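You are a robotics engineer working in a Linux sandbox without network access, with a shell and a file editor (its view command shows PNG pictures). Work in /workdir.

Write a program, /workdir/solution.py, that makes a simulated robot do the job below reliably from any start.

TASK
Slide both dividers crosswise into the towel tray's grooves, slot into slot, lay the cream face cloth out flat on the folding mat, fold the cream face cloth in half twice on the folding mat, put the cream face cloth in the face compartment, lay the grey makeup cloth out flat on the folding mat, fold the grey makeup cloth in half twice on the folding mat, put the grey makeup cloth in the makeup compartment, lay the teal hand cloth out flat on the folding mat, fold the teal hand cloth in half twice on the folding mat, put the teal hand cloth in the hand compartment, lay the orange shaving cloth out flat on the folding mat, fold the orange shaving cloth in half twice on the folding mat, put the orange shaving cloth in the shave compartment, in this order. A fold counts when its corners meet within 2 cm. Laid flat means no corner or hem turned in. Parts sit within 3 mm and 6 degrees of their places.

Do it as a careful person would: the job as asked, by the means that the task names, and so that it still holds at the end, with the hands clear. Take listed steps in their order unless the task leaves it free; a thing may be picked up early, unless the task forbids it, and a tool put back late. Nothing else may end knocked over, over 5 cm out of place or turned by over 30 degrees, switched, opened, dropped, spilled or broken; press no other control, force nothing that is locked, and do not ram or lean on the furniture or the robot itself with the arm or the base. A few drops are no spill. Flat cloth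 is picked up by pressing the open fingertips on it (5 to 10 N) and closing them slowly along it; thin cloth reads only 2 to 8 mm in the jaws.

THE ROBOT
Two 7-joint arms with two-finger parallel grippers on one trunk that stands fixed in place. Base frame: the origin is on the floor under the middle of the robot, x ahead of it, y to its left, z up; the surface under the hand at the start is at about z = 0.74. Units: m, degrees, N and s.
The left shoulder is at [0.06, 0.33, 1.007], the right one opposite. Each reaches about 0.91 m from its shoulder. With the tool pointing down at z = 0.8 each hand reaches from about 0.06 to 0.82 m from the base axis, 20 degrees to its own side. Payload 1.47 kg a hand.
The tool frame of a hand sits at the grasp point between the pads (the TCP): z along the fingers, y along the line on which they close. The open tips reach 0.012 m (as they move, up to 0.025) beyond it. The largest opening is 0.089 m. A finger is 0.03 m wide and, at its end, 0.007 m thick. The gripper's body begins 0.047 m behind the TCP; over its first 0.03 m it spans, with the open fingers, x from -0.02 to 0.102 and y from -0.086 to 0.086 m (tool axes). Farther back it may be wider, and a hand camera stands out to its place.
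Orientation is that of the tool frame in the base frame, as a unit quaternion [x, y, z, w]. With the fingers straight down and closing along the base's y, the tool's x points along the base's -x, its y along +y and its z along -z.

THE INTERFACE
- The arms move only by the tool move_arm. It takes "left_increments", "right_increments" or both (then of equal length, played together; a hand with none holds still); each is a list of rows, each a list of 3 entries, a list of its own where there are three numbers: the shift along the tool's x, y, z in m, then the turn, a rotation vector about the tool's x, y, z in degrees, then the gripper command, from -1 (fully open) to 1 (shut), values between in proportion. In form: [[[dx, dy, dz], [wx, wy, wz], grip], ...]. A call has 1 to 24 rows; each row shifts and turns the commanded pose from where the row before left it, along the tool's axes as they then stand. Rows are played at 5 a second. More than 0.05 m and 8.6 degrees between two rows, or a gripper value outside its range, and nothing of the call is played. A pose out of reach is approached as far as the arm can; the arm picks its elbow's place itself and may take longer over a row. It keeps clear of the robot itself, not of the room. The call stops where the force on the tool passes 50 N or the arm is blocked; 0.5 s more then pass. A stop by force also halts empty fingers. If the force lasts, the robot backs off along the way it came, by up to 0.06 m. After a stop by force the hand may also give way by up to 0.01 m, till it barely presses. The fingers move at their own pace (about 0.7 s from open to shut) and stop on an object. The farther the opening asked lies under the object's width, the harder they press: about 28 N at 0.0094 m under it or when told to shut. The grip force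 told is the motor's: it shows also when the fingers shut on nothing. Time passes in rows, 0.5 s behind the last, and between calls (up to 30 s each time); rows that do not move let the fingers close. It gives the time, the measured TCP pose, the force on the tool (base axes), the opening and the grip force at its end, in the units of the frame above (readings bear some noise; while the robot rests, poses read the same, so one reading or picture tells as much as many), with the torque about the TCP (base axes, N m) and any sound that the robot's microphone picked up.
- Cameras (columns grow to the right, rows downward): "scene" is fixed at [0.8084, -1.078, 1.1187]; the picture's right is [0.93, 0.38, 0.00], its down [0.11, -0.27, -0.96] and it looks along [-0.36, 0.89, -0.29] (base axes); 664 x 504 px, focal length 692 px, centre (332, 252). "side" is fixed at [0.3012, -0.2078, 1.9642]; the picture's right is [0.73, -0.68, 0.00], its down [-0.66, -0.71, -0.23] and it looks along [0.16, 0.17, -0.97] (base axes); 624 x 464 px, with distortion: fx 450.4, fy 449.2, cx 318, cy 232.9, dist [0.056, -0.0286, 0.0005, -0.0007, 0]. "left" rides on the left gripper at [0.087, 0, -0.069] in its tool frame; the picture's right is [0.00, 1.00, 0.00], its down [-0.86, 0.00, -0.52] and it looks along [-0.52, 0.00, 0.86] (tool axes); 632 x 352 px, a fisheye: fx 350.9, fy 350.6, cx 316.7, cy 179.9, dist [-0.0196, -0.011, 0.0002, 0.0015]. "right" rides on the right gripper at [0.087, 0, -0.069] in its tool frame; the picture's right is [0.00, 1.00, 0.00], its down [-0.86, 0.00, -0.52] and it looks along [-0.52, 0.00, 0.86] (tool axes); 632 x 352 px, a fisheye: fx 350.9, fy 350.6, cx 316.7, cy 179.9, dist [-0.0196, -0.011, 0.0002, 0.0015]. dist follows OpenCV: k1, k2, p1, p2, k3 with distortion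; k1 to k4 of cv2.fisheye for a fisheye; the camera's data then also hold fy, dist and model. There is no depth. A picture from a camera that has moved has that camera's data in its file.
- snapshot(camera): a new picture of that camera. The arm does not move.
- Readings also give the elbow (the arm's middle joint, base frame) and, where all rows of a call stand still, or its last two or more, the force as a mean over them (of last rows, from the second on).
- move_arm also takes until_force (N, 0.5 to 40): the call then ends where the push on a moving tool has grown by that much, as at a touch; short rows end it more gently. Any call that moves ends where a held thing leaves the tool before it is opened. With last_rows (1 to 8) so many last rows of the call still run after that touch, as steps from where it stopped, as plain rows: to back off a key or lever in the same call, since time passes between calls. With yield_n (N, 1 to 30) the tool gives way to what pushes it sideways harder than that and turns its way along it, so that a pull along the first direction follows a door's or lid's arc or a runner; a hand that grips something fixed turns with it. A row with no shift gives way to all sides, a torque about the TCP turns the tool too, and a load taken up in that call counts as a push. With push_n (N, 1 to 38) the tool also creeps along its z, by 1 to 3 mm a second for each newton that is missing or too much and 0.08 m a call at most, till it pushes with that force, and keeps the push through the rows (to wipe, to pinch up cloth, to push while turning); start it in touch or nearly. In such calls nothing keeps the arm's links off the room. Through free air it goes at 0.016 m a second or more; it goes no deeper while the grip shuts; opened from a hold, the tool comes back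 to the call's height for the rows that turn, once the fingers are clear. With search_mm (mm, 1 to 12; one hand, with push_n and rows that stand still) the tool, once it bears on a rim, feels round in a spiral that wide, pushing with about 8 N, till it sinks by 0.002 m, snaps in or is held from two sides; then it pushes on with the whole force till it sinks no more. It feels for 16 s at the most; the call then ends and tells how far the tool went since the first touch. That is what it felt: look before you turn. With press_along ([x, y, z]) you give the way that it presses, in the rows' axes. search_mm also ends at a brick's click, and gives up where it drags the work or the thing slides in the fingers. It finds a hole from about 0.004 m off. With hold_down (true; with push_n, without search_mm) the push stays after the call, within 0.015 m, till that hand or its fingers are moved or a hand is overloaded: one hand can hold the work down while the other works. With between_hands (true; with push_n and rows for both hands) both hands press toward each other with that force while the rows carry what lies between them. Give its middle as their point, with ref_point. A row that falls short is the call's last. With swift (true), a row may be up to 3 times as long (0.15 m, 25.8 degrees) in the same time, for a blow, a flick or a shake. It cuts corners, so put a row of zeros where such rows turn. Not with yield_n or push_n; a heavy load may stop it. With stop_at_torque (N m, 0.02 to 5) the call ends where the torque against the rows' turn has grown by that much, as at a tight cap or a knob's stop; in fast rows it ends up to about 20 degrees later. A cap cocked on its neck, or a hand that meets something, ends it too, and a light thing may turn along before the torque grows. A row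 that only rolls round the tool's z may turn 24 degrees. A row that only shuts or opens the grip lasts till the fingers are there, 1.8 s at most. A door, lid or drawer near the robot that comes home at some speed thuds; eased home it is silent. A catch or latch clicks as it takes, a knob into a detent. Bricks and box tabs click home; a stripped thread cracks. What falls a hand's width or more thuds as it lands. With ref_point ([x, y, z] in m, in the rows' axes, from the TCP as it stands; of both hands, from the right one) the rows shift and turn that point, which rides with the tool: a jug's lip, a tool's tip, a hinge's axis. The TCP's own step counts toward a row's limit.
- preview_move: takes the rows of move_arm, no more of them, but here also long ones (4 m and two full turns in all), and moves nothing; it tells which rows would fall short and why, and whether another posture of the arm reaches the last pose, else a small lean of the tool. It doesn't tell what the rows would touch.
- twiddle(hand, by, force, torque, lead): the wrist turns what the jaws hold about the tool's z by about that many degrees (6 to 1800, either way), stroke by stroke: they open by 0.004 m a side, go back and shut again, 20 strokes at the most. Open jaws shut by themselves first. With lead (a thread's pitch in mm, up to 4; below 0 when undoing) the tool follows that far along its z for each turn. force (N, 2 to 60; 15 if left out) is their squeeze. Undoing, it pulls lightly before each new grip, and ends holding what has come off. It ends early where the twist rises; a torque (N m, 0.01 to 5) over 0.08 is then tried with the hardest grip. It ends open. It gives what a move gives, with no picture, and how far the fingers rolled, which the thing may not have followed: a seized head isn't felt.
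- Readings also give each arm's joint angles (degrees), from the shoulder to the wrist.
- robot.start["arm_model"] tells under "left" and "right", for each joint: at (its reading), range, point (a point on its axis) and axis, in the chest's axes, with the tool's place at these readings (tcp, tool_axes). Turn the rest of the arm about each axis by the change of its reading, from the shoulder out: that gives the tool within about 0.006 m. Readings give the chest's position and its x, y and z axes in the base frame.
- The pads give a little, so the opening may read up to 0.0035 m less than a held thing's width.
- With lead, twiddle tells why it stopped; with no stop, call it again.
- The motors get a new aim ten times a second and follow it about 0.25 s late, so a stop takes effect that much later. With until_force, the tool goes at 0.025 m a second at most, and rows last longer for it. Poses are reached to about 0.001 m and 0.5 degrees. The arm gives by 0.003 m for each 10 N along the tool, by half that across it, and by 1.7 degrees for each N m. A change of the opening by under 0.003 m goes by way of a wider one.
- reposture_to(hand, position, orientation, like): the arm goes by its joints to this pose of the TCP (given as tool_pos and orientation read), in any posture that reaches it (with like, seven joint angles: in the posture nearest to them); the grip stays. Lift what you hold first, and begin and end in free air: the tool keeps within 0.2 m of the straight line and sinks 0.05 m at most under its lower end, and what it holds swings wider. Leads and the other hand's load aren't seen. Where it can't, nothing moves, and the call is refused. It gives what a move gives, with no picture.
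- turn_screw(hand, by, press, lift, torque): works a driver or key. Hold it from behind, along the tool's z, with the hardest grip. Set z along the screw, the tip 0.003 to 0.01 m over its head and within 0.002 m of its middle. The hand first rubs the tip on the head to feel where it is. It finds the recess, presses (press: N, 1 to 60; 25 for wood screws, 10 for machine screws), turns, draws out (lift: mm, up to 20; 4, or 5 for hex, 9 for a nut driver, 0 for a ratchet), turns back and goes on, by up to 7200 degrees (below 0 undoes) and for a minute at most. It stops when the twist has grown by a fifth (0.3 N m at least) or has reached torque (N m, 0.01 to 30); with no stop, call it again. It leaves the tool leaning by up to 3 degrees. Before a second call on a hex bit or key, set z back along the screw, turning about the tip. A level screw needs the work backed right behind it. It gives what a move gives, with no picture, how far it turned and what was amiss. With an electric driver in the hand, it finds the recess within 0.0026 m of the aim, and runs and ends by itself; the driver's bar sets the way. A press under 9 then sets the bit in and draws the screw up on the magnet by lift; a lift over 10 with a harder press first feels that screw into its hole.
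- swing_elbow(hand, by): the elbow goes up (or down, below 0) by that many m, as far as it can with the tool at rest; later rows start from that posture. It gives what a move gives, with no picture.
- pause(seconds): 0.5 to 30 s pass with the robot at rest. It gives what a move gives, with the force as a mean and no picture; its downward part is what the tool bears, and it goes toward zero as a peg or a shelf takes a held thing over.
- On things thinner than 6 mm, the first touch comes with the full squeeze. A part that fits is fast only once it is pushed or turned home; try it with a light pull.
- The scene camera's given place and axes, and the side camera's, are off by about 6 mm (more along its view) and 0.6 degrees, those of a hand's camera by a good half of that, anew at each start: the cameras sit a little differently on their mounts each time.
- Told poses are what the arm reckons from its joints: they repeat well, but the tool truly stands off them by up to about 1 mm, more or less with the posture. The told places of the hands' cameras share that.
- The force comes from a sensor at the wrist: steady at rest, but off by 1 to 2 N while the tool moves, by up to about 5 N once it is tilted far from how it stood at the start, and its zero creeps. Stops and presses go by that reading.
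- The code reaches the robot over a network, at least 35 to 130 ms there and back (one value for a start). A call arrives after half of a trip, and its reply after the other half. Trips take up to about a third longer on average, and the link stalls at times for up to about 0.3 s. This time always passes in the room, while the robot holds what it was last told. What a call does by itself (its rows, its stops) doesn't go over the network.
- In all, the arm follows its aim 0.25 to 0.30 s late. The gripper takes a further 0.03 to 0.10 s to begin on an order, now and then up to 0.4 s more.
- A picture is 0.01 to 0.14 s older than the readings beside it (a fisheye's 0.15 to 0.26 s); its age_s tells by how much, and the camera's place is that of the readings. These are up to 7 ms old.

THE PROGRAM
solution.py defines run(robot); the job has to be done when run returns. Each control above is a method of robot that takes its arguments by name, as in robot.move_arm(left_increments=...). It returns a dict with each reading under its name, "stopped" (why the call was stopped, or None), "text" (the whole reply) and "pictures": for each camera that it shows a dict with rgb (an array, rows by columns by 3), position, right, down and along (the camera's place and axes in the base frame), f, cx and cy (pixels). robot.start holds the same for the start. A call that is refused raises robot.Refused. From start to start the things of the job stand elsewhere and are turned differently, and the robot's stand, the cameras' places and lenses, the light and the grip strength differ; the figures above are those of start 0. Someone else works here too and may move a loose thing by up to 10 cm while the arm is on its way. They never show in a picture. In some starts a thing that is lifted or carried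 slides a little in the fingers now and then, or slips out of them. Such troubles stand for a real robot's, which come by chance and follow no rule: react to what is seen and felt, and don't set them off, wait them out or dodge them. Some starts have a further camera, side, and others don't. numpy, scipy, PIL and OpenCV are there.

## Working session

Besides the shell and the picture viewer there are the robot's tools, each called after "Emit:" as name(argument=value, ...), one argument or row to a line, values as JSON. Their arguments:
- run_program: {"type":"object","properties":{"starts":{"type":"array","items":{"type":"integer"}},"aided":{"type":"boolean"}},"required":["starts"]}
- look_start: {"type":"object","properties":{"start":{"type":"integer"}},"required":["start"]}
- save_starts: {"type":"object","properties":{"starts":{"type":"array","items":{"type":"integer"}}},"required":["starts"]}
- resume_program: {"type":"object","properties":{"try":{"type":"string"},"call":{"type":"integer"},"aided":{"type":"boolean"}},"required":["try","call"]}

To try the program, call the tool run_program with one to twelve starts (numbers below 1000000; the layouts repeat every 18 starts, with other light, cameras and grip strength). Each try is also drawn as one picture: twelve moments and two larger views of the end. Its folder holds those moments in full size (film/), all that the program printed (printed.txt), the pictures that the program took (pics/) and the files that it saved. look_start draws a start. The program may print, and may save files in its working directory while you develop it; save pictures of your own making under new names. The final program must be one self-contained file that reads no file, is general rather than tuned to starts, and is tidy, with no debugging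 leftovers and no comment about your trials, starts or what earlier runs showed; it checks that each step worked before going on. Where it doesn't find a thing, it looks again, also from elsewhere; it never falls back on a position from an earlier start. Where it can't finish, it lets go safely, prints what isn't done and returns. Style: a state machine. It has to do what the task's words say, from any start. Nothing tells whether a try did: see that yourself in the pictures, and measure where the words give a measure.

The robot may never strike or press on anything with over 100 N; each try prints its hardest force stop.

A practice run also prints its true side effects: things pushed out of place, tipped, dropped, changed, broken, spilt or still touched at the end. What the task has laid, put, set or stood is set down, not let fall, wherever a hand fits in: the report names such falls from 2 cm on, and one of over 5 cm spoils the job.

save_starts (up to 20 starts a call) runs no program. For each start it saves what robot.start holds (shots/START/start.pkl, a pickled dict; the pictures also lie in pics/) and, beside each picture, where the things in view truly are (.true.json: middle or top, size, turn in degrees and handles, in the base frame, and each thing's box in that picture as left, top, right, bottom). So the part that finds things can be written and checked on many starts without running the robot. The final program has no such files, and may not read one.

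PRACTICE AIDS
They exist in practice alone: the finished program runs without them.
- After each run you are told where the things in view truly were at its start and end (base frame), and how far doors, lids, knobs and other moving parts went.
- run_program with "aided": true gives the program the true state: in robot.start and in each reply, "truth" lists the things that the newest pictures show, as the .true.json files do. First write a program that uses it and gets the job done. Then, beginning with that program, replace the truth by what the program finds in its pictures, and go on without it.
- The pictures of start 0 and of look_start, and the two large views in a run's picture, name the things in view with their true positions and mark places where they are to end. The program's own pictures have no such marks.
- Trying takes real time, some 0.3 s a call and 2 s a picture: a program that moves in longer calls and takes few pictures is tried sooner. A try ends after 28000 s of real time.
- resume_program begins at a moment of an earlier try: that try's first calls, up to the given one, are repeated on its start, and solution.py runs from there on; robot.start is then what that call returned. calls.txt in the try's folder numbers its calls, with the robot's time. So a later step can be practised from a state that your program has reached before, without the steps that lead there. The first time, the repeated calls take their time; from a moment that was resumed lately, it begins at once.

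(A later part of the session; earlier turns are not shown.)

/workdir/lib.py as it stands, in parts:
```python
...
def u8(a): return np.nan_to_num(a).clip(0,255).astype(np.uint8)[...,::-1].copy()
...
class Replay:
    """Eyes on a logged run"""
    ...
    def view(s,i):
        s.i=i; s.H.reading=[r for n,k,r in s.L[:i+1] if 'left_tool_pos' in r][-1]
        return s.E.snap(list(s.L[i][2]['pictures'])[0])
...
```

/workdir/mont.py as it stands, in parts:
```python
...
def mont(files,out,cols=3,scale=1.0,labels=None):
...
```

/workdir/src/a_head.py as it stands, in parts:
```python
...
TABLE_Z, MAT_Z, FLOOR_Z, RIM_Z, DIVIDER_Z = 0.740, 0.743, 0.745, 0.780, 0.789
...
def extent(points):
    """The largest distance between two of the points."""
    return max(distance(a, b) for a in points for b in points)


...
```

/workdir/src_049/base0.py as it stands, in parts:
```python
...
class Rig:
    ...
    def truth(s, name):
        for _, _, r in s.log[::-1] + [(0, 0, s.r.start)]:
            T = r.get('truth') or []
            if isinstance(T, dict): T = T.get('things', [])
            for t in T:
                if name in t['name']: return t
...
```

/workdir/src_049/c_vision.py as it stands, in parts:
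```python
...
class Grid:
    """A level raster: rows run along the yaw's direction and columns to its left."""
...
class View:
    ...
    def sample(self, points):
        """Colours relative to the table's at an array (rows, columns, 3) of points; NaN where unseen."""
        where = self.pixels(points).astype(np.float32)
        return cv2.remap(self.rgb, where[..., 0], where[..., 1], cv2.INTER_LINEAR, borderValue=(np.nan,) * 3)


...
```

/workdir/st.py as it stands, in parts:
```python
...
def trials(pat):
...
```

Emit:
run_program(
  starts=[3186,3187,3188,3189,3190,3191,3192,3193,3194,3195,3196,3197],
  aided=true,
)

```text
start 3186: the program ran to its end; ended at 913 s after 437 calls; force stops 0; side effects: none; picture: runs/050_start3186/film.png
truly, at the start (base frame, m): short tray divider middle [0.695, -0.37, 0.766], turned -90.0 degrees; long tray divider middle [0.735, -0.37, 0.766], turned -90.0 degrees; cream face cloth middle [0.365, 0.347, 0.758], its own corners [[0.293, 0.293, 0.743], [0.389, 0.271, 0.744], [0.455, 0.288, 0.743], [0.33, 0.472, 0.748]], 40% lying open; folding mat top [0.415, 0.05, 0.743], turned -90.0 degrees; face compartment top [0.389, -0.255, 0.745], turned -90.0 degrees; grey makeup cloth middle [0.69, 0.414, 0.76], its own corners [[0.758, 0.331, 0.743], [0.731, 0.436, 0.743], [0.71, 0.511, 0.746], [0.582, 0.347, 0.749]], 35% lying open; makeup compartment top [0.389, -0.426, 0.745], turned -90.0 degrees; teal hand cloth middle [0.663, 0.178, 0.758], its own corners [[0.659, 0.261, 0.747], [0.713, 0.177, 0.743], [0.532, 0.115, 0.747], [0.755, 0.107, 0.745]], 39% lying open; hand compartment top [0.57, -0.255, 0.745], turned -90.0 degrees; orange shaving cloth middle [0.646, -0.061, 0.759], its own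 corners [[0.585, 0.019, 0.743], [0.601, -0.076, 0.743], [0.6, -0.151, 0.745], [0.772, -0.018, 0.749]], 39% lying open; shave compartment top [0.57, -0.426, 0.745], turned -90.0 degrees; bamboo towel tray middle [0.48, -0.34, 0.76], turned -90.0 degrees
truly, at the end (base frame, m): short tray divider middle [0.483, -0.347, 0.767], turned -89.0 degrees; long tray divider middle [0.483, -0.347, 0.767], turned 1.0 degrees; cream face cloth middle [0.389, -0.267, 0.759], its own corners [[0.325, -0.223, 0.766], [0.318, -0.215, 0.759], [0.316, -0.212, 0.754], [0.32, -0.217, 0.748]], 26% lying open; folding mat top [0.415, 0.05, 0.743], turned -90.0 degrees; face compartment top [0.391, -0.262, 0.745], turned -89.0 degrees; grey makeup cloth middle [0.39, -0.438, 0.757], its own corners [[0.327, -0.377, 0.761], [0.322, -0.376, 0.753], [0.321, -0.386, 0.748], [0.329, -0.389, 0.767]], 27% lying open; makeup compartment top [0.393, -0.433, 0.745], turned -89.0 degrees; teal hand cloth middle [0.569, -0.268, 0.757], its own corners [[0.515, -0.196, 0.761], [0.517, -0.195, 0.754], [0.519, -0.206, 0.748], [0.513, -0.208, 0.767]], 27% lying open; hand compartment top [0.572, -0.261, 0.745], turned -89.0 degrees; orange shaving cloth middle [0.57, -0.437, 0.758], its own corners [[0.496, -0.39, 0.748], [0.501, -0.381, 0.755], [0.5, -0.388, 0.759], [0.504, -0.396, 0.767]], 26% lying open; shave compartment top [0.574, -0.432, 0.745], turned -89.0 degrees; bamboo towel tray middle [0.482, -0.347, 0.76], turned -89.0 degrees
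Done: the dividers sit and the four cloths are stowed.
wall 1721 began 06:55:30

start 3187: the program ran to its end; ended at 888 s after 432 calls; force stops 0; side effects: none; picture: runs/050_start3187/film.png
truly, at the start (base frame, m): short tray divider middle [0.645, -0.32, 0.766], turned -90.0 degrees; long tray divider middle [0.685, -0.32, 0.766], turned -90.0 degrees; cream face cloth middle [0.315, 0.419, 0.76], its own corners [[0.241, 0.363, 0.743], [0.326, 0.382, 0.743], [0.4, 0.372, 0.75], [0.267, 0.539, 0.749]], 37% lying open; folding mat top [0.365, 0.1, 0.743], turned -90.0 degrees; face compartment top [0.339, -0.205, 0.745], turned -90.0 degrees; grey makeup cloth middle [0.6, 0.478, 0.76], its own corners [[0.653, 0.403, 0.743], [0.637, 0.492, 0.743], [0.637, 0.569, 0.744], [0.485, 0.431, 0.748]], 37% lying open; makeup compartment top [0.339, -0.376, 0.745], turned -90.0 degrees; teal hand cloth middle [0.65, 0.234, 0.757], its own corners [[0.654, 0.325, 0.743], [0.709, 0.24, 0.743], [0.524, 0.165, 0.744], [0.746, 0.165, 0.744]], 38% lying open; hand compartment top [0.52, -0.205, 0.745], turned -90.0 degrees; orange shaving cloth middle [0.621, -0.004, 0.759], its own corners [[0.566, 0.079, 0.743], [0.588, -0.021, 0.742], [0.585, -0.096, 0.746], [0.741, 0.049, 0.747]], 37% lying open; shave compartment top [0.52, -0.376, 0.745], turned -90.0 degrees; bamboo towel tray middle [0.43, -0.29, 0.76], turned -90.0 degrees
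truly, at the end (base frame, m): short tray divider middle [0.436, -0.295, 0.767], turned -89.0 degrees; long tray divider middle [0.436, -0.295, 0.767], turned 1.0 degrees; cream face cloth middle [0.337, -0.213, 0.757], its own corners [[0.28, -0.162, 0.766], [0.281, -0.144, 0.759], [0.267, -0.155, 0.753], [0.264, -0.165, 0.75]], 28% lying open; folding mat top [0.365, 0.1, 0.743], turned -90.0 degrees; face compartment top [0.344, -0.211, 0.745], turned -89.0 degrees; grey makeup cloth middle [0.343, -0.389, 0.757], its own corners [[0.285, -0.332, 0.766], [0.286, -0.329, 0.748], [0.292, -0.318, 0.753], [0.291, -0.315, 0.759]], 27% lying open; makeup compartment top [0.346, -0.382, 0.745], turned -89.0 degrees; teal hand cloth middle [0.525, -0.215, 0.757], its own corners [[0.449, -0.168, 0.748], [0.45, -0.162, 0.753], [0.457, -0.162, 0.759], [0.459, -0.182, 0.765]], 26% lying open; hand compartment top [0.525, -0.209, 0.745], turned -89.0 degrees; orange shaving cloth middle [0.525, -0.384, 0.757], its own corners [[0.464, -0.336, 0.766], [0.464, -0.319, 0.759], [0.456, -0.327, 0.752], [0.452, -0.338, 0.749]], 27% lying open; shave compartment top [0.527, -0.38, 0.745], turned -89.0 degrees; bamboo towel tray middle [0.435, -0.295, 0.76], turned -89.0 degrees
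Done: the dividers sit and the four cloths are stowed.
wall 1920 began 06:55:28

start 3188: the program ran to its end; ended at 1000 s after 488 calls; force stops 0; side effects: none; picture: runs/050_start3188/film.png
truly, at the start (base frame, m): short tray divider middle [0.695, -0.37, 0.766], turned -90.0 degrees; long tray divider middle [0.735, -0.37, 0.766], turned -90.0 degrees; cream face cloth middle [0.392, 0.36, 0.76], its own corners [[0.319, 0.306, 0.743], [0.413, 0.287, 0.744], [0.477, 0.304, 0.743], [0.361, 0.485, 0.749]], 37% lying open; folding mat top [0.415, 0.05, 0.743], turned -90.0 degrees; face compartment top [0.389, -0.255, 0.745], turned -90.0 degrees; grey makeup cloth middle [0.704, 0.432, 0.759], its own corners [[0.776, 0.376, 0.743], [0.737, 0.461, 0.743], [0.7, 0.536, 0.745], [0.609, 0.341, 0.749]], 38% lying open; makeup compartment top [0.389, -0.426, 0.745], turned -90.0 degrees; teal hand cloth middle [0.688, 0.158, 0.76], its own corners [[0.692, 0.243, 0.765], [0.751, 0.165, 0.743], [0.553, 0.125, 0.748], [0.762, 0.065, 0.746]], 38% lying open; hand compartment top [0.57, -0.255, 0.745], turned -90.0 degrees; orange shaving cloth middle [0.646, -0.061, 0.759], its own corners [[0.585, 0.019, 0.743], [0.601, -0.076, 0.743], [0.6, -0.151, 0.745], [0.772, -0.018, 0.749]], 39% lying open; shave compartment top [0.57, -0.426, 0.745], turned -90.0 degrees; bamboo towel tray middle [0.48, -0.34, 0.76], turned -90.0 degrees
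truly, at the end (base frame, m): short tray divider middle [0.486, -0.347, 0.767], turned -90.0 degrees; long tray divider middle [0.486, -0.347, 0.767], turned 0.0 degrees; cream face cloth middle [0.396, -0.269, 0.757], its own corners [[0.343, -0.207, 0.765], [0.348, -0.195, 0.76], [0.341, -0.198, 0.753], [0.34, -0.207, 0.748]], 27% lying open; folding mat top [0.415, 0.05, 0.743], turned -90.0 degrees; face compartment top [0.396, -0.262, 0.745], turned -90.0 degrees; grey makeup cloth middle [0.391, -0.435, 0.758], its own corners [[0.323, -0.38, 0.754], [0.317, -0.381, 0.758], [0.33, -0.386, 0.767], [0.321, -0.389, 0.748]], 26% lying open; makeup compartment top [0.395, -0.433, 0.745], turned -90.0 degrees; teal hand cloth middle [0.574, -0.267, 0.758], its own corners [[0.513, -0.216, 0.769], [0.513, -0.202, 0.755], [0.508, -0.208, 0.749], [0.51, -0.224, 0.748]], 27% lying open; hand compartment top [0.577, -0.262, 0.745], turned -90.0 degrees; orange shaving cloth middle [0.575, -0.439, 0.757], its own corners [[0.527, -0.365, 0.751], [0.518, -0.379, 0.749], [0.519, -0.379, 0.765], [0.523, -0.367, 0.761]], 27% lying open; shave compartment top [0.576, -0.433, 0.745], turned -90.0 degrees; bamboo towel tray middle [0.486, -0.347, 0.76], turned -90.0 degrees
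Done: the dividers sit and the four cloths are stowed.
wall 2237 began 06:54:41

start 3189: the program ran to its end; ended at 762 s after 380 calls; force stops 0; side effects: none; picture: runs/050_start3189/film.png
truly, at the start (base frame, m): short tray divider middle [0.645, -0.42, 0.766], turned -90.0 degrees; long tray divider middle [0.685, -0.42, 0.766], turned -90.0 degrees; cream face cloth middle [0.333, 0.323, 0.76], its own corners [[0.261, 0.267, 0.743], [0.354, 0.254, 0.744], [0.418, 0.27, 0.743], [0.292, 0.444, 0.748]], 37% lying open; folding mat top [0.365, 0.0, 0.743], turned -90.0 degrees; face compartment top [0.339, -0.305, 0.745], turned -90.0 degrees; grey makeup cloth middle [0.664, 0.337, 0.76], its own corners [[0.716, 0.264, 0.743], [0.734, 0.365, 0.744], [0.717, 0.422, 0.743], [0.546, 0.297, 0.748]], 36% lying open; makeup compartment top [0.339, -0.476, 0.745], turned -90.0 degrees; teal hand cloth middle [0.641, 0.128, 0.759], its own corners [[0.639, 0.209, 0.75], [0.695, 0.124, 0.743], [0.509, 0.09, 0.747], [0.723, 0.044, 0.746]], 37% lying open; hand compartment top [0.52, -0.305, 0.745], turned -90.0 degrees; orange shaving cloth middle [0.596, -0.111, 0.759], its own corners [[0.535, -0.031, 0.743], [0.551, -0.126, 0.743], [0.55, -0.201, 0.745], [0.722, -0.068, 0.749]], 39% lying open; shave compartment top [0.52, -0.476, 0.745], turned -90.0 degrees; bamboo towel tray middle [0.43, -0.39, 0.76], turned -90.0 degrees
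truly, at the end (base frame, m): short tray divider middle [0.434, -0.395, 0.767], turned -90.0 degrees; long tray divider middle [0.434, -0.395, 0.767], turned 0.0 degrees; cream face cloth middle [0.342, -0.313, 0.761], its own corners [[0.286, -0.255, 0.756], [0.285, -0.271, 0.773], [0.298, -0.26, 0.748], [0.284, -0.257, 0.749]], 25% lying open; folding mat top [0.365, 0.0, 0.743], turned -90.0 degrees; face compartment top [0.343, -0.311, 0.745], turned -90.0 degrees; grey makeup cloth middle [0.341, -0.485, 0.758], its own corners [[0.281, -0.436, 0.767], [0.281, -0.418, 0.758], [0.277, -0.424, 0.752], [0.279, -0.43, 0.748]], 27% lying open; makeup compartment top [0.344, -0.482, 0.745], turned -90.0 degrees; teal hand cloth middle [0.522, -0.313, 0.758], its own corners [[0.462, -0.246, 0.751], [0.468, -0.238, 0.756], [0.462, -0.257, 0.766], [0.477, -0.252, 0.748]], 27% lying open; hand compartment top [0.524, -0.309, 0.745], turned -90.0 degrees; orange shaving cloth middle [0.526, -0.478, 0.758], its own corners [[0.456, -0.425, 0.753], [0.462, -0.424, 0.748], [0.46, -0.437, 0.765], [0.456, -0.42, 0.759]], 26% lying open; shave compartment top [0.525, -0.48, 0.745], turned -90.0 degrees; bamboo towel tray middle [0.434, -0.396, 0.76], turned -90.0 degrees
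Done: the dividers sit and the four cloths are stowed.
wall 1633 began 06:55:29

start 3190: the program ran to its end; ended at 803 s after 393 calls; force stops 0; side effects: none; picture: runs/050_start3190/film.png
truly, at the start (base frame, m): short tray divider middle [0.645, -0.42, 0.766], turned -90.0 degrees; long tray divider middle [0.685, -0.42, 0.766], turned -90.0 degrees; cream face cloth middle [0.323, 0.295, 0.76], its own corners [[0.255, 0.229, 0.743], [0.34, 0.251, 0.743], [0.408, 0.245, 0.746], [0.283, 0.416, 0.748]], 37% lying open; folding mat top [0.365, 0.0, 0.743], turned -90.0 degrees; face compartment top [0.339, -0.305, 0.745], turned -90.0 degrees; grey makeup cloth middle [0.625, 0.327, 0.76], its own corners [[0.678, 0.252, 0.743], [0.662, 0.342, 0.743], [0.661, 0.418, 0.743], [0.51, 0.281, 0.748]], 36% lying open; makeup compartment top [0.339, -0.476, 0.745], turned -90.0 degrees; teal hand cloth middle [0.622, 0.113, 0.758], its own corners [[0.626, 0.202, 0.749], [0.677, 0.11, 0.743], [0.49, 0.065, 0.746], [0.702, 0.032, 0.745]], 37% lying open; hand compartment top [0.52, -0.305, 0.745], turned -90.0 degrees; orange shaving cloth middle [0.596, -0.111, 0.759], its own corners [[0.535, -0.031, 0.743], [0.551, -0.126, 0.743], [0.55, -0.201, 0.745], [0.722, -0.068, 0.749]], 39% lying open; shave compartment top [0.52, -0.476, 0.745], turned -90.0 degrees; bamboo towel tray middle [0.43, -0.39, 0.76], turned -90.0 degrees
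truly, at the end (base frame, m): short tray divider middle [0.437, -0.396, 0.767], turned -89.0 degrees; long tray divider middle [0.437, -0.396, 0.767], turned 1.0 degrees; cream face cloth middle [0.343, -0.316, 0.758], its own corners [[0.28, -0.27, 0.765], [0.278, -0.258, 0.764], [0.274, -0.259, 0.753], [0.273, -0.265, 0.748]], 27% lying open; folding mat top [0.365, 0.0, 0.743], turned -90.0 degrees; face compartment top [0.345, -0.312, 0.745], turned -89.0 degrees; grey makeup cloth middle [0.345, -0.487, 0.758], its own corners [[0.288, -0.419, 0.76], [0.283, -0.434, 0.767], [0.295, -0.426, 0.748], [0.287, -0.418, 0.755]], 26% lying open; makeup compartment top [0.347, -0.483, 0.745], turned -89.0 degrees; teal hand cloth middle [0.523, -0.313, 0.757], its own corners [[0.454, -0.261, 0.762], [0.457, -0.273, 0.767], [0.451, -0.265, 0.748], [0.453, -0.259, 0.755]], 26% lying open; hand compartment top [0.526, -0.31, 0.745], turned -89.0 degrees; orange shaving cloth middle [0.528, -0.481, 0.759], its own corners [[0.469, -0.418, 0.76], [0.47, -0.421, 0.754], [0.458, -0.434, 0.748], [0.47, -0.428, 0.768]], 27% lying open; shave compartment top [0.528, -0.481, 0.745], turned -89.0 degrees; bamboo towel tray middle [0.436, -0.396, 0.76], turned -89.0 degrees
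Done: the dividers sit and the four cloths are stowed.
wall 1835 began 06:54:42

start 3191: the program ran to its end; ended at 758 s after 379 calls; force stops 0; side effects: none; picture: runs/050_start3191/film.png
truly, at the start (base frame, m): short tray divider middle [0.695, -0.37, 0.766], turned -90.0 degrees; long tray divider middle [0.735, -0.37, 0.766], turned -90.0 degrees; cream face cloth middle [0.388, 0.357, 0.761], its own corners [[0.304, 0.298, 0.748], [0.405, 0.318, 0.743], [0.485, 0.331, 0.745], [0.327, 0.467, 0.749]], 35% lying open; folding mat top [0.415, 0.05, 0.743], turned -90.0 degrees; face compartment top [0.389, -0.255, 0.745], turned -90.0 degrees; grey makeup cloth middle [0.701, 0.392, 0.759], its own corners [[0.749, 0.306, 0.744], [0.752, 0.401, 0.743], [0.768, 0.47, 0.744], [0.569, 0.381, 0.748]], 39% lying open; makeup compartment top [0.389, -0.426, 0.745], turned -90.0 degrees; teal hand cloth middle [0.672, 0.163, 0.758], its own corners [[0.676, 0.252, 0.749], [0.727, 0.16, 0.743], [0.54, 0.115, 0.746], [0.752, 0.082, 0.745]], 37% lying open; hand compartment top [0.57, -0.255, 0.745], turned -90.0 degrees; orange shaving cloth middle [0.646, -0.061, 0.759], its own corners [[0.585, 0.019, 0.743], [0.601, -0.076, 0.743], [0.6, -0.151, 0.745], [0.772, -0.018, 0.749]], 39% lying open; shave compartment top [0.57, -0.426, 0.745], turned -90.0 degrees; bamboo towel tray middle [0.48, -0.34, 0.76], turned -90.0 degrees
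truly, at the end (base frame, m): short tray divider middle [0.481, -0.349, 0.767], turned -90.0 degrees; long tray divider middle [0.481, -0.349, 0.767], turned 0.0 degrees; cream face cloth middle [0.383, -0.272, 0.757], its own corners [[0.323, -0.202, 0.759], [0.325, -0.218, 0.772], [0.327, -0.215, 0.748], [0.324, -0.202, 0.753]], 27% lying open; folding mat top [0.415, 0.05, 0.743], turned -90.0 degrees; face compartment top [0.389, -0.264, 0.745], turned -90.0 degrees; grey makeup cloth middle [0.389, -0.44, 0.759], its own corners [[0.323, -0.401, 0.765], [0.316, -0.391, 0.762], [0.315, -0.388, 0.754], [0.32, -0.391, 0.748]], 26% lying open; makeup compartment top [0.39, -0.435, 0.745], turned -90.0 degrees; teal hand cloth middle [0.566, -0.268, 0.758], its own corners [[0.506, -0.22, 0.767], [0.501, -0.206, 0.76], [0.502, -0.204, 0.75], [0.501, -0.217, 0.748]], 26% lying open; hand compartment top [0.57, -0.263, 0.745], turned -90.0 degrees; orange shaving cloth middle [0.562, -0.44, 0.757], its own corners [[0.511, -0.365, 0.758], [0.509, -0.366, 0.752], [0.51, -0.381, 0.748], [0.512, -0.381, 0.765]], 27% lying open; shave compartment top [0.571, -0.434, 0.745], turned -90.0 degrees; bamboo towel tray middle [0.48, -0.349, 0.76], turned -90.0 degrees
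Done: the dividers sit and the four cloths are stowed.
wall 1616 began 06:55:30

start 3192: the program ran to its end; ended at 882 s after 429 calls; force stops 0; side effects: none; picture: runs/050_start3192/film.png
truly, at the start (base frame, m): short tray divider middle [0.695, -0.37, 0.766], turned -90.0 degrees; long tray divider middle [0.735, -0.37, 0.766], turned -90.0 degrees; cream face cloth middle [0.379, 0.375, 0.76], its own corners [[0.305, 0.316, 0.743], [0.398, 0.337, 0.742], [0.469, 0.337, 0.747], [0.328, 0.493, 0.747]], 37% lying open; folding mat top [0.415, 0.05, 0.743], turned -90.0 degrees; face compartment top [0.389, -0.255, 0.745], turned -90.0 degrees; grey makeup cloth middle [0.667, 0.405, 0.758], its own corners [[0.722, 0.332, 0.743], [0.743, 0.43, 0.744], [0.726, 0.495, 0.743], [0.543, 0.369, 0.748]], 40% lying open; makeup compartment top [0.389, -0.426, 0.745], turned -90.0 degrees; teal hand cloth middle [0.699, 0.193, 0.763], its own corners [[0.702, 0.278, 0.745], [0.76, 0.186, 0.747], [0.577, 0.157, 0.743], [0.696, 0.222, 0.784]], 25% lying open; hand compartment top [0.57, -0.255, 0.745], turned -90.0 degrees; orange shaving cloth middle [0.68, -0.044, 0.759], its own corners [[0.616, 0.023, 0.745], [0.635, -0.066, 0.743], [0.637, -0.133, 0.744], [0.798, 0.009, 0.747]], 36% lying open; shave compartment top [0.57, -0.426, 0.745], turned -90.0 degrees; bamboo towel tray middle [0.48, -0.34, 0.76], turned -90.0 degrees
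truly, at the end (base frame, m): short tray divider middle [0.487, -0.346, 0.767], turned -90.0 degrees; long tray divider middle [0.487, -0.346, 0.767], turned 0.0 degrees; cream face cloth middle [0.396, -0.264, 0.757], its own corners [[0.326, -0.213, 0.748], [0.329, -0.222, 0.766], [0.326, -0.211, 0.76], [0.327, -0.205, 0.752]], 26% lying open; folding mat top [0.415, 0.05, 0.743], turned -90.0 degrees; face compartment top [0.396, -0.261, 0.745], turned -90.0 degrees; grey makeup cloth middle [0.393, -0.439, 0.758], its own corners [[0.33, -0.391, 0.766], [0.33, -0.375, 0.759], [0.328, -0.375, 0.753], [0.334, -0.382, 0.748]], 26% lying open; makeup compartment top [0.396, -0.432, 0.745], turned -90.0 degrees; teal hand cloth middle [0.573, -0.268, 0.757], its own corners [[0.517, -0.209, 0.749], [0.513, -0.211, 0.767], [0.521, -0.196, 0.762], [0.52, -0.197, 0.756]], 27% lying open; hand compartment top [0.577, -0.261, 0.745], turned -90.0 degrees; orange shaving cloth middle [0.571, -0.437, 0.759], its own corners [[0.512, -0.392, 0.771], [0.507, -0.382, 0.762], [0.504, -0.382, 0.755], [0.498, -0.39, 0.748]], 26% lying open; shave compartment top [0.577, -0.432, 0.745], turned -90.0 degrees; bamboo towel tray middle [0.486, -0.346, 0.76], turned -90.0 degrees
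Done: the dividers sit and the four cloths are stowed.
wall 2077 began 06:54:44

start 3193: the program ran to its end; ended at 738 s after 362 calls; force stops 0; side effects: none; picture: runs/050_start3193/film.png
truly, at the start (base frame, m): short tray divider middle [0.695, -0.37, 0.766], turned -90.0 degrees; long tray divider middle [0.735, -0.37, 0.766], turned -90.0 degrees; cream face cloth middle [0.386, 0.378, 0.76], its own corners [[0.307, 0.332, 0.743], [0.401, 0.318, 0.744], [0.463, 0.316, 0.743], [0.359, 0.507, 0.749]], 38% lying open; folding mat top [0.415, 0.05, 0.743], turned -90.0 degrees; face compartment top [0.389, -0.255, 0.745], turned -90.0 degrees; grey makeup cloth middle [0.711, 0.396, 0.759], its own corners [[0.75, 0.306, 0.743], [0.752, 0.404, 0.743], [0.771, 0.479, 0.746], [0.582, 0.377, 0.749]], 37% lying open; makeup compartment top [0.389, -0.426, 0.745], turned -90.0 degrees; teal hand cloth middle [0.672, 0.163, 0.758], its own corners [[0.676, 0.252, 0.749], [0.727, 0.16, 0.743], [0.54, 0.115, 0.746], [0.752, 0.082, 0.745]], 37% lying open; hand compartment top [0.57, -0.255, 0.745], turned -90.0 degrees; orange shaving cloth middle [0.646, -0.061, 0.759], its own corners [[0.585, 0.019, 0.743], [0.601, -0.076, 0.743], [0.6, -0.151, 0.745], [0.772, -0.018, 0.749]], 39% lying open; shave compartment top [0.57, -0.426, 0.745], turned -90.0 degrees; bamboo towel tray middle [0.48, -0.34, 0.76], turned -90.0 degrees
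truly, at the end (base frame, m): short tray divider middle [0.483, -0.348, 0.767], turned -90.0 degrees; long tray divider middle [0.482, -0.348, 0.767], turned 0.0 degrees; cream face cloth middle [0.39, -0.268, 0.758], its own corners [[0.332, -0.218, 0.766], [0.329, -0.206, 0.762], [0.328, -0.204, 0.753], [0.326, -0.209, 0.748]], 26% lying open; folding mat top [0.415, 0.05, 0.743], turned -90.0 degrees; face compartment top [0.392, -0.262, 0.745], turned -90.0 degrees; grey makeup cloth middle [0.39, -0.441, 0.758], its own corners [[0.331, -0.385, 0.764], [0.334, -0.371, 0.761], [0.337, -0.373, 0.753], [0.339, -0.379, 0.748]], 26% lying open; makeup compartment top [0.392, -0.433, 0.745], turned -90.0 degrees; teal hand cloth middle [0.574, -0.267, 0.759], its own corners [[0.504, -0.219, 0.748], [0.501, -0.212, 0.752], [0.507, -0.219, 0.76], [0.51, -0.226, 0.767]], 26% lying open; hand compartment top [0.573, -0.263, 0.745], turned -90.0 degrees; orange shaving cloth middle [0.564, -0.437, 0.757], its own corners [[0.497, -0.389, 0.748], [0.495, -0.375, 0.755], [0.497, -0.38, 0.76], [0.498, -0.39, 0.768]], 27% lying open; shave compartment top [0.572, -0.434, 0.745], turned -90.0 degrees; bamboo towel tray middle [0.482, -0.348, 0.76], turned -90.0 degrees
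Done: the dividers sit and the four cloths are stowed.
wall 1550 began 06:55:23

start 3194: the program ran to its end; ended at 677 s after 329 calls; force stops 0; side effects: none; picture: runs/050_start3194/film.png
truly, at the start (base frame, m): short tray divider middle [0.745, -0.37, 0.766], turned -90.0 degrees; long tray divider middle [0.785, -0.37, 0.766], turned -90.0 degrees; cream face cloth middle [0.424, 0.329, 0.76], its own corners [[0.344, 0.283, 0.743], [0.433, 0.289, 0.743], [0.507, 0.273, 0.743], [0.39, 0.455, 0.749]], 38% lying open; folding mat top [0.465, 0.05, 0.743], turned -90.0 degrees; face compartment top [0.439, -0.255, 0.745], turned -90.0 degrees; grey makeup cloth middle [0.754, 0.41, 0.76], its own corners [[0.81, 0.337, 0.743], [0.792, 0.43, 0.742], [0.795, 0.499, 0.746], [0.633, 0.362, 0.749]], 37% lying open; makeup compartment top [0.439, -0.426, 0.745], turned -90.0 degrees; teal hand cloth middle [0.738, 0.182, 0.764], its own corners [[0.815, 0.28, 0.745], [0.811, 0.2, 0.743], [0.629, 0.15, 0.743], [0.691, 0.246, 0.743]], 26% lying open; hand compartment top [0.62, -0.255, 0.745], turned -90.0 degrees; orange shaving cloth middle [0.696, -0.061, 0.759], its own corners [[0.635, 0.019, 0.743], [0.651, -0.076, 0.743], [0.65, -0.151, 0.745], [0.822, -0.018, 0.749]], 39% lying open; shave compartment top [0.62, -0.426, 0.745], turned -90.0 degrees; bamboo towel tray middle [0.53, -0.34, 0.76], turned -90.0 degrees
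truly, at the end (base frame, m): short tray divider middle [0.531, -0.346, 0.767], turned -90.0 degrees; long tray divider middle [0.531, -0.345, 0.767], turned 0.0 degrees; cream face cloth middle [0.435, -0.268, 0.757], its own corners [[0.383, -0.207, 0.765], [0.388, -0.193, 0.76], [0.382, -0.196, 0.752], [0.38, -0.207, 0.748]], 27% lying open; folding mat top [0.465, 0.05, 0.743], turned -90.0 degrees; face compartment top [0.44, -0.26, 0.745], turned -90.0 degrees; grey makeup cloth middle [0.438, -0.437, 0.759], its own corners [[0.371, -0.399, 0.765], [0.367, -0.387, 0.759], [0.364, -0.385, 0.752], [0.372, -0.386, 0.748]], 25% lying open; makeup compartment top [0.44, -0.431, 0.745], turned -90.0 degrees; teal hand cloth middle [0.614, -0.265, 0.757], its own corners [[0.556, -0.211, 0.766], [0.554, -0.197, 0.759], [0.553, -0.197, 0.753], [0.553, -0.208, 0.748]], 27% lying open; hand compartment top [0.621, -0.26, 0.745], turned -90.0 degrees; orange shaving cloth middle [0.617, -0.437, 0.758], its own corners [[0.569, -0.375, 0.748], [0.566, -0.363, 0.754], [0.563, -0.365, 0.759], [0.561, -0.379, 0.766]], 27% lying open; shave compartment top [0.621, -0.431, 0.745], turned -90.0 degrees; bamboo towel tray middle [0.53, -0.346, 0.76], turned -90.0 degrees
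Done: the dividers sit and the four cloths are stowed.
wall 1571 began 06:54:44

start 3195: the program ran to its end; ended at 865 s after 424 calls; force stops 0; side effects: none; picture: runs/050_start3195/film.png
truly, at the start (base frame, m): short tray divider middle [0.695, -0.27, 0.766], turned -90.0 degrees; long tray divider middle [0.735, -0.27, 0.766], turned -90.0 degrees; cream face cloth middle [0.368, 0.463, 0.76], its own corners [[0.298, 0.405, 0.743], [0.392, 0.389, 0.744], [0.458, 0.413, 0.743], [0.321, 0.581, 0.747]], 37% lying open; folding mat top [0.415, 0.15, 0.743], turned -90.0 degrees; face compartment top [0.389, -0.155, 0.745], turned -90.0 degrees; grey makeup cloth middle [0.67, 0.499, 0.76], its own corners [[0.735, 0.417, 0.743], [0.707, 0.519, 0.743], [0.696, 0.594, 0.745], [0.547, 0.455, 0.749]], 35% lying open; makeup compartment top [0.389, -0.325, 0.745], turned -90.0 degrees; teal hand cloth middle [0.693, 0.275, 0.767], its own corners [[0.703, 0.355, 0.744], [0.749, 0.265, 0.743], [0.568, 0.242, 0.744], [0.679, 0.318, 0.791]], 24% lying open; hand compartment top [0.57, -0.155, 0.745], turned -90.0 degrees; orange shaving cloth middle [0.646, 0.04, 0.759], its own corners [[0.585, 0.119, 0.743], [0.601, 0.024, 0.743], [0.6, -0.051, 0.745], [0.772, 0.082, 0.749]], 39% lying open; shave compartment top [0.57, -0.325, 0.745], turned -90.0 degrees; bamboo towel tray middle [0.48, -0.24, 0.76], turned -90.0 degrees
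truly, at the end (base frame, m): short tray divider middle [0.487, -0.243, 0.767], turned -90.0 degrees; long tray divider middle [0.486, -0.243, 0.767], turned 0.0 degrees; cream face cloth middle [0.396, -0.163, 0.759], its own corners [[0.33, -0.124, 0.765], [0.327, -0.107, 0.759], [0.327, -0.108, 0.753], [0.331, -0.111, 0.748]], 26% lying open; folding mat top [0.415, 0.15, 0.743], turned -90.0 degrees; face compartment top [0.395, -0.158, 0.745], turned -90.0 degrees; grey makeup cloth middle [0.395, -0.334, 0.759], its own corners [[0.335, -0.287, 0.767], [0.332, -0.273, 0.759], [0.327, -0.275, 0.752], [0.33, -0.283, 0.748]], 26% lying open; makeup compartment top [0.396, -0.329, 0.745], turned -90.0 degrees; teal hand cloth middle [0.573, -0.163, 0.758], its own corners [[0.518, -0.106, 0.768], [0.521, -0.102, 0.749], [0.521, -0.093, 0.755], [0.521, -0.09, 0.76]], 26% lying open; hand compartment top [0.576, -0.157, 0.745], turned -90.0 degrees; orange shaving cloth middle [0.576, -0.331, 0.759], its own corners [[0.51, -0.289, 0.764], [0.505, -0.279, 0.759], [0.504, -0.277, 0.752], [0.511, -0.281, 0.748]], 26% lying open; shave compartment top [0.577, -0.328, 0.745], turned -90.0 degrees; bamboo towel tray middle [0.486, -0.243, 0.76], turned -90.0 degrees
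Done: the dividers sit and the four cloths are stowed.
wall 2045 began 06:54:46

start 3196: the program ran to its end; ended at 755 s after 357 calls; force stops 0; side effects: none; picture: runs/050_start3196/film.png
truly, at the start (base frame, m): short tray divider middle [0.695, -0.47, 0.766], turned -90.0 degrees; long tray divider middle [0.735, -0.47, 0.766], turned -90.0 degrees; cream face cloth middle [0.39, 0.271, 0.76], its own corners [[0.324, 0.208, 0.745], [0.406, 0.234, 0.743], [0.486, 0.24, 0.744], [0.332, 0.389, 0.75]], 36% lying open; folding mat top [0.415, -0.05, 0.743], turned -90.0 degrees; face compartment top [0.389, -0.355, 0.745], turned -90.0 degrees; grey makeup cloth middle [0.688, 0.335, 0.759], its own corners [[0.761, 0.271, 0.743], [0.722, 0.358, 0.742], [0.709, 0.426, 0.747], [0.578, 0.26, 0.748]], 36% lying open; makeup compartment top [0.389, -0.526, 0.745], turned -90.0 degrees; teal hand cloth middle [0.686, 0.085, 0.759], its own corners [[0.694, 0.181, 0.758], [0.75, 0.092, 0.743], [0.549, 0.059, 0.747], [0.768, 0.001, 0.746]], 39% lying open; hand compartment top [0.57, -0.355, 0.745], turned -90.0 degrees; orange shaving cloth middle [0.649, -0.137, 0.759], its own corners [[0.595, -0.063, 0.743], [0.577, -0.164, 0.744], [0.587, -0.221, 0.743], [0.771, -0.101, 0.748]], 38% lying open; shave compartment top [0.57, -0.526, 0.745], turned -90.0 degrees; bamboo towel tray middle [0.48, -0.44, 0.76], turned -90.0 degrees
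truly, at the end (base frame, m): short tray divider middle [0.481, -0.446, 0.767], turned -89.0 degrees; long tray divider middle [0.481, -0.445, 0.767], turned 1.0 degrees; cream face cloth middle [0.384, -0.366, 0.757], its own corners [[0.324, -0.316, 0.766], [0.325, -0.297, 0.759], [0.32, -0.302, 0.752], [0.319, -0.312, 0.748]], 27% lying open; folding mat top [0.415, -0.05, 0.743], turned -90.0 degrees; face compartment top [0.389, -0.361, 0.745], turned -89.0 degrees; grey makeup cloth middle [0.391, -0.535, 0.757], its own corners [[0.334, -0.466, 0.761], [0.331, -0.483, 0.768], [0.345, -0.471, 0.748], [0.335, -0.464, 0.756]], 26% lying open; makeup compartment top [0.391, -0.532, 0.745], turned -89.0 degrees; teal hand cloth middle [0.569, -0.362, 0.759], its own corners [[0.498, -0.311, 0.753], [0.499, -0.307, 0.759], [0.504, -0.322, 0.769], [0.497, -0.316, 0.748]], 26% lying open; hand compartment top [0.57, -0.359, 0.745], turned -89.0 degrees; orange shaving cloth middle [0.569, -0.53, 0.758], its own corners [[0.504, -0.467, 0.752], [0.5, -0.478, 0.748], [0.51, -0.478, 0.766], [0.506, -0.47, 0.761]], 27% lying open; shave compartment top [0.572, -0.53, 0.745], turned -89.0 degrees; bamboo towel tray middle [0.481, -0.446, 0.76], turned -89.0 degrees
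Done: the dividers sit and the four cloths are stowed.
wall 1559 began 06:55:30

start 3197: the program ran to its end; ended at 781 s after 391 calls; force stops 0; side effects: none; picture: runs/050_start3197/film.png
truly, at the start (base frame, m): short tray divider middle [0.645, -0.27, 0.766], turned -90.0 degrees; long tray divider middle [0.685, -0.27, 0.766], turned -90.0 degrees; cream face cloth middle [0.336, 0.432, 0.759], its own corners [[0.27, 0.365, 0.743], [0.356, 0.397, 0.742], [0.433, 0.41, 0.745], [0.274, 0.548, 0.75]], 36% lying open; folding mat top [0.365, 0.15, 0.743], turned -90.0 degrees; face compartment top [0.339, -0.155, 0.745], turned -90.0 degrees; grey makeup cloth middle [0.648, 0.498, 0.76], its own corners [[0.701, 0.423, 0.743], [0.687, 0.514, 0.743], [0.691, 0.585, 0.748], [0.531, 0.451, 0.749]], 37% lying open; makeup compartment top [0.339, -0.326, 0.745], turned -90.0 degrees; teal hand cloth middle [0.633, 0.289, 0.762], its own corners [[0.635, 0.364, 0.746], [0.694, 0.279, 0.743], [0.502, 0.245, 0.749], [0.71, 0.31, 0.77]], 25% lying open; hand compartment top [0.52, -0.155, 0.745], turned -90.0 degrees; orange shaving cloth middle [0.596, 0.039, 0.759], its own corners [[0.535, 0.119, 0.743], [0.551, 0.024, 0.743], [0.55, -0.051, 0.745], [0.722, 0.082, 0.749]], 39% lying open; shave compartment top [0.52, -0.326, 0.745], turned -90.0 degrees; bamboo towel tray middle [0.43, -0.24, 0.76], turned -90.0 degrees
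truly, at the end (base frame, m): short tray divider middle [0.436, -0.245, 0.767], turned -89.0 degrees; long tray divider middle [0.436, -0.245, 0.767], turned 1.0 degrees; cream face cloth middle [0.341, -0.165, 0.757], its own corners [[0.286, -0.106, 0.765], [0.291, -0.089, 0.76], [0.29, -0.09, 0.753], [0.293, -0.102, 0.748]], 27% lying open; folding mat top [0.365, 0.15, 0.743], turned -90.0 degrees; face compartment top [0.344, -0.161, 0.745], turned -89.0 degrees; grey makeup cloth middle [0.348, -0.336, 0.757], its own corners [[0.272, -0.295, 0.748], [0.279, -0.297, 0.767], [0.275, -0.286, 0.76], [0.272, -0.288, 0.753]], 27% lying open; makeup compartment top [0.346, -0.332, 0.745], turned -89.0 degrees; teal hand cloth middle [0.519, -0.163, 0.757], its own corners [[0.452, -0.109, 0.76], [0.453, -0.098, 0.751], [0.452, -0.112, 0.748], [0.459, -0.112, 0.767]], 27% lying open; hand compartment top [0.525, -0.159, 0.745], turned -89.0 degrees; orange shaving cloth middle [0.525, -0.336, 0.758], its own corners [[0.468, -0.275, 0.764], [0.474, -0.258, 0.758], [0.478, -0.266, 0.753], [0.475, -0.275, 0.748]], 27% lying open; shave compartment top [0.527, -0.33, 0.745], turned -89.0 degrees; bamboo towel tray middle [0.435, -0.245, 0.76], turned -89.0 degrees
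Done: the dividers sit and the four cloths are stowed.
wall 1855 began 06:54:46
```

```bash
cd /workdir; cat > t54.py <<'E'
from st import *
G={}
for pat in sys.argv[1:]:
  for t in trials(pat):
    S=t['S']; o=[1,0,3,2]
    if 'tray' in S and 'f2' in S:
        c=S['tray']['c'][o]; m=S['f2']['c'][o]; sc=[S[k]['a'] for k in S if k.startswith('scoop')]
        G.setdefault(str({k:v for k,v in t['T'].items() if k!='STOW_DEPTH'}),[]).append(np.r_[(c[:3,:2]-c[3,:2]).ravel(),(m[:3,:2]-m[3,:2]).ravel(),extent(c[:,:2]),S['tray']['a'][-1]*1e3,sc[-1][0]*1e3,len(sc),S['packet']['a'][-1]*1e3,(np.array(S['tray']['mid'])-S['tray']['comp'])[:2]*1e3])
for k,A in sorted(G.items()):
    A=np.array(A); d=A[:,:6]-A[:,6:12]
    print(k,len(A),'w,n,mat,pos',A[:,14:].mean(0).round(1),'\n  mat',A[:,6:12].mean(0).round(1),A[:,6:12].std(0).round(1),'\n  delta',d.mean(0).round(1),d.std(0).round(1),'\n  tray',A[:,:6].mean(0).round(1),A[:,:6].std(0).round(1),'L2-L1',(A[:,3]-A[:,1]).mean().round(1),'L3-L1',(A[:,5]-A[:,1]).mean().round(1),(A[:,5]-A[:,1]).std().round(1),'dL3-L1',(d[:,5]-d[:,1]).std().round(1))
    if len(A)<50: print('  ',[f'{a:.0f}/{b:.0f}' for a,b in sorted(A[:,12:14].tolist())])
E
python t54.py 041 043 050
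```

```text
{'STOW_OFFSET': 0.028} 16 w,n,mat,pos [16.4  3.  15.  -1.3 -3.7] 
  mat [ 5.6  5.1  1.9 11.9 -3.7  9.3] [3.6 3.5 2.7 3.1 2.9 2.9] 
  delta [-9.4  2.7 -7.7  1.1 -0.7  2.5] [5.2 3.5 3.2 2.3 2.  2. ] 
  tray [-3.8  7.8 -5.8 13.  -4.4 11.8] [6.1 4.5 2.6 3.2 2.9 4. ] L2-L1 5.2 L3-L1 4.0 3.2 dL3-L1 2.9
   ['12/13', '13/15', '14/15', '14/25', '14/15', '15/18', '15/16', '15/20', '16/16', '16/16', '17/19', '17/21', '17/21', '17/18', '17/19', '22/23']
{'STOW_OFFSET': 0.042} 16 w,n,mat,pos [16.3  3.  13.9 -3.7 -3.9] 
  mat [ 4.9  3.3  1.9 10.7 -4.2  8.6] [2.6 2.1 2.3 2.3 2.3 3.2] 
  delta [-11.   -1.6  -7.1   1.4   2.4   4.6] [5.8 3.8 4.3 2.5 1.5 1.5] 
  tray [-6.1  1.8 -5.2 12.1 -1.8 13.2] [4.7 4.7 2.9 2.9 2.2 4. ] L2-L1 10.3 L3-L1 11.4 5.6 dL3-L1 3.6
   ['13/16', '13/13', '14/16', '14/15', '15/17', '15/15', '15/23', '15/22', '16/18', '16/18', '18/21', '19/21', '19/18', '22/16', '22/23', '27/27']
{'STOW_OFFSET': 0.076} 19 w,n,mat,pos [16.5  3.  14.3 -2.6 -6.3] 
  mat [ 7.2  4.5  0.7 11.8 -3.8  8.3] [3.5 2.2 4.2 1.6 2.7 2.9] 
  delta [0.5 0.1 3.7 3.3 7.1 6.4] [7.5 3.5 4.2 3.3 1.5 1.6] 
  tray [ 7.7  4.6  4.5 15.1  3.3 14.7] [8.9 4.5 4.5 4.5 2.6 2.5] L2-L1 10.5 L3-L1 10.1 5.7 dL3-L1 3.6
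   ['14/14', '14/20', '14/15', '16/17', '16/18', '16/19', '16/18', '16/22', '17/20', '17/18', '17/18', '18/18', '18/23', '18/20', '19/24', '20/23', '28/34', '30/35', '31/42']
{} 87 w,n,mat,pos [16.5  3.  14.9 -5.  -5.6] 
  mat [ 4.6  3.9  3.  11.8 -2.7  7.7] [3.3 2.8 2.9 2.6 3.4 3. ] 
  delta [-6.4 -2.  -3.2  0.9  3.8  4.7] [5.2 3.6 5.1 2.9 2.3 1.6] 
  tray [-1.9  1.9 -0.1 12.7  1.2 12.4] [6.1 4.3 5.1 4.2 3.5 2.9] L2-L1 10.8 L3-L1 10.5 4.3 dL3-L1 3.3
```

```bash
cd /workdir; cat > t55.py <<'E'
from st import *
ims=[];labs=[];RR={}
for t in trials(sys.argv[1]):
    S=t['S']; o=[1,0,3,2]
    if 'tray' not in S: continue
    c=S['tray']['c'][o]; r=c[:,:2]-c[3,:2]
    if t['T'].get('STOW_OFFSET',0)!=float(sys.argv[2]): continue
    print(t['run'][-2:],t['item'][:2],*map(f,r[:3]),'z',c[:,2].round(),'fold',(S['tray']['a'][1]*1e3).round(),round(extent(r)),round(S['tray']['a'][-1]*1e3),'inside',np.round(S['inside']['a'][0],4),'L1pos',(c[0,:2]+(np.array(truth(int(t['run'][-4:]))['folding mat']['top'])-S['tray']['comp'])[:2]*1e3).round())
    if t['run'] not in RR: RR={t['run']:Replay(t['run'])}
    R=RR[t['run']]; v=R.view(S['inside']['call']); g=Grid(S['tray']['comp'][:2],.1,FLOOR_Z+.015,.0007); im=v.sample(g.points)
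    ims.append(u8(im/np.nanpercentile(im,99)*250)[::-1,::-1].copy()); labs.append(t['run'][-2:]+t['item'][:2])
mont(ims,'v/a.png',4,1,labs)
E
python t55.py 050 .076; python t55.py 050 .028
```

```text
86 te (6,2) (4,13) (2,12) z [ 5. 11. 18. 24.] fold [132. -18.] 14 14 inside [-0.004  0.017] L1pos [-53.  55.]
87 gr (30,9) (16,19) (2,15) z [ 5.  7.  5. 20.] fold [146.  -7.] 31 42 inside [-0.007  0.017] L1pos [-38.  51.]
87 gr (1,3) (7,14) (6,17) z [ 5. 10. 16. 23.] fold [126.  -5.] 18 20 inside [-0.01   0.017] L1pos [-60.  53.]
88 cr (-3,0) (-2,9) (5,12) z [ 5. 10. 17. 22.] fold [124. -10.] 14 15 inside [-0.004  0.016] L1pos [-56.  55.]
88 or (11,17) (6,29) (0,8) z [ 5.  8. 17. 22.] fold [137.   9.] 30 35 inside [-0.006  0.016] L1pos [-55.  52.]
88 or (-1,0) (8,14) (4,12) z [ 6.  8. 18. 22.] fold [131. -10.] 17 20 inside [-0.009  0.017] L1pos [-58.  54.]
89 te (15,5) (0,11) (6,19) z [ 5.  8. 13. 23.] fold [134.  -8.] 20 23 inside [-0.01   0.017] L1pos [-47.  57.]
90 gr (12,8) (4,16) (5,15) z [ 5. 12. 17. 24.] fold [135.  -3.] 16 22 inside [-0.013  0.017] L1pos [-52.  57.]
91 cr (2,3) (-1,16) (-2,16) z [ 5. 10. 16. 29.] fold [128.   0.] 16 19 inside [-0.005  0.016] L1pos [-62.  49.]
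91 or (-2,0) (-3,15) (-1,16) z [ 5.  9. 15. 22.] fold [126. -11.] 16 17 inside [-0.005  0.016] L1pos [-61.  53.]
92 te (4,2) (7,14) (8,15) z [ 6. 13. 19. 24.] fold [133.  -8.] 17 18 inside [-0.007  0.017] L1pos [-60.  52.]
93 gr (8,6) (6,12) (3,14) z [ 5. 10. 18. 21.] fold [135.  -7.] 14 20 inside [-0.01   0.017] L1pos [-53.  54.]
94 cr (-3,0) (-1,11) (5,14) z [ 5.  9. 17. 22.] fold [125.  -8.] 16 18 inside [-0.001  0.017] L1pos [-60.  53.]
94 or (8,4) (5,16) (2,14) z [ 5. 11. 16. 23.] fold [132. -11.] 17 18 inside [-0.008  0.016] L1pos [-52.  56.]
95 te (27,8) (8,20) (0,13) z [ 5.  7. 13. 17.] fold [142.  -5.] 28 34 inside [-0.009  0.017] L1pos [-37.  55.]
95 te (3,4) (3,13) (3,16) z [ 6. 12. 17. 25.] fold [132. -10.] 16 18 inside [-0.006  0.016] L1pos [-55.  55.]
96 gr (14,12) (4,19) (3,17) z [ 5. 13. 18. 25.] fold [135.  -1.] 19 24 inside [-0.012  0.016] L1pos [-46.  61.]
97 cr (7,4) (4,16) (5,17) z [ 5. 10. 17. 22.] fold [132. -16.] 18 18 inside [-0.007  0.017] L1pos [-51.  59.]
97 or (7,0) (10,9) (6,17) z [ 5. 10. 15. 21.] fold [136. -19.] 18 23 inside [-0.007  0.017] L1pos [-52.  55.]
86 cr (-5,6) (-9,11) (-7,8) z [ 5. 11. 16. 23.] fold [120.  22.] 14 15 inside [-0.005  0.016] L1pos [-71.  45.]
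86 or (-8,6) (-3,15) (-4,8) z [ 5. 12. 16. 24.] fold [121.  20.] 15 20 inside [0.003 0.017] L1pos [-78.  42.]
87 te (-10,14) (-9,20) (-2,20) z [ 5. 10. 16. 22.] fold [123.  18.] 22 23 inside [-0.     0.016] L1pos [-76.  41.]
88 gr (-9,-3) (-7,6) (-13,5) z [ 5. 11. 15. 24.] fold [118.  12.] 14 15 inside [-0.009  0.016] L1pos [-74.  44.]
89 cr (13,11) (-1,14) (1,16) z [ 5.  6. 13. 30.] fold [109.  18.] 17 21 inside [-0.007  0.016] L1pos [-45.  51.]
89 or (2,13) (-4,12) (-4,17) z [ 5. 10. 16. 22.] fold [128.  16.] 17 19 inside [-0.01   0.016] L1pos [-63.  56.]
90 te (-6,8) (-4,14) (-3,12) z [ 5. 12. 19. 24.] fold [123.  21.] 15 18 inside [-0.003  0.016] L1pos [-75.  45.]
91 gr (-3,10) (-8,13) (-7,10) z [ 5. 11. 19. 22.] fold [121.  31.] 15 16 inside [-0.007  0.016] L1pos [-70.  44.]
92 cr (-3,9) (-2,17) (-3,11) z [ 5.  9. 17. 23.] fold [126.  18.] 17 21 inside [-0.005  0.016] L1pos [-70.  48.]
92 or (-14,2) (-8,10) (-5,10) z [ 5. 12. 19. 28.] fold [116.  13.] 14 25 inside [-0.001  0.016] L1pos [-79.  42.]
93 te (-6,7) (-9,14) (-3,7) z [ 5.  9. 17. 24.] fold [120.  28.] 17 19 inside [-0.002  0.016] L1pos [-69.  44.]
94 gr (1,13) (-7,14) (-4,12) z [ 5.  9. 16. 22.] fold [123.  29.] 16 16 inside [-0.008  0.016] L1pos [-68.  45.]
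95 cr (1,13) (-3,16) (-3,17) z [ 5. 10. 16. 22.] fold [126.  26.] 17 18 inside [-0.005  0.016] L1pos [-64.  47.]
95 or (1,8) (-6,12) (-5,10) z [ 5.  9. 16. 21.] fold [128.  16.] 13 15 inside [0.003 0.017] L1pos [-66.  47.]
96 te (-7,6) (-6,11) (-5,15) z [ 5. 10. 16. 26.] fold [122.  23.] 16 16 inside [-0.002  0.016] L1pos [-73.  43.]
97 gr (-7,2) (-7,9) (-4,11) z [ 5. 10. 17. 24.] fold [126.  21.] 12 13 inside [-0.002  0.016] L1pos [-74.  37.]
```

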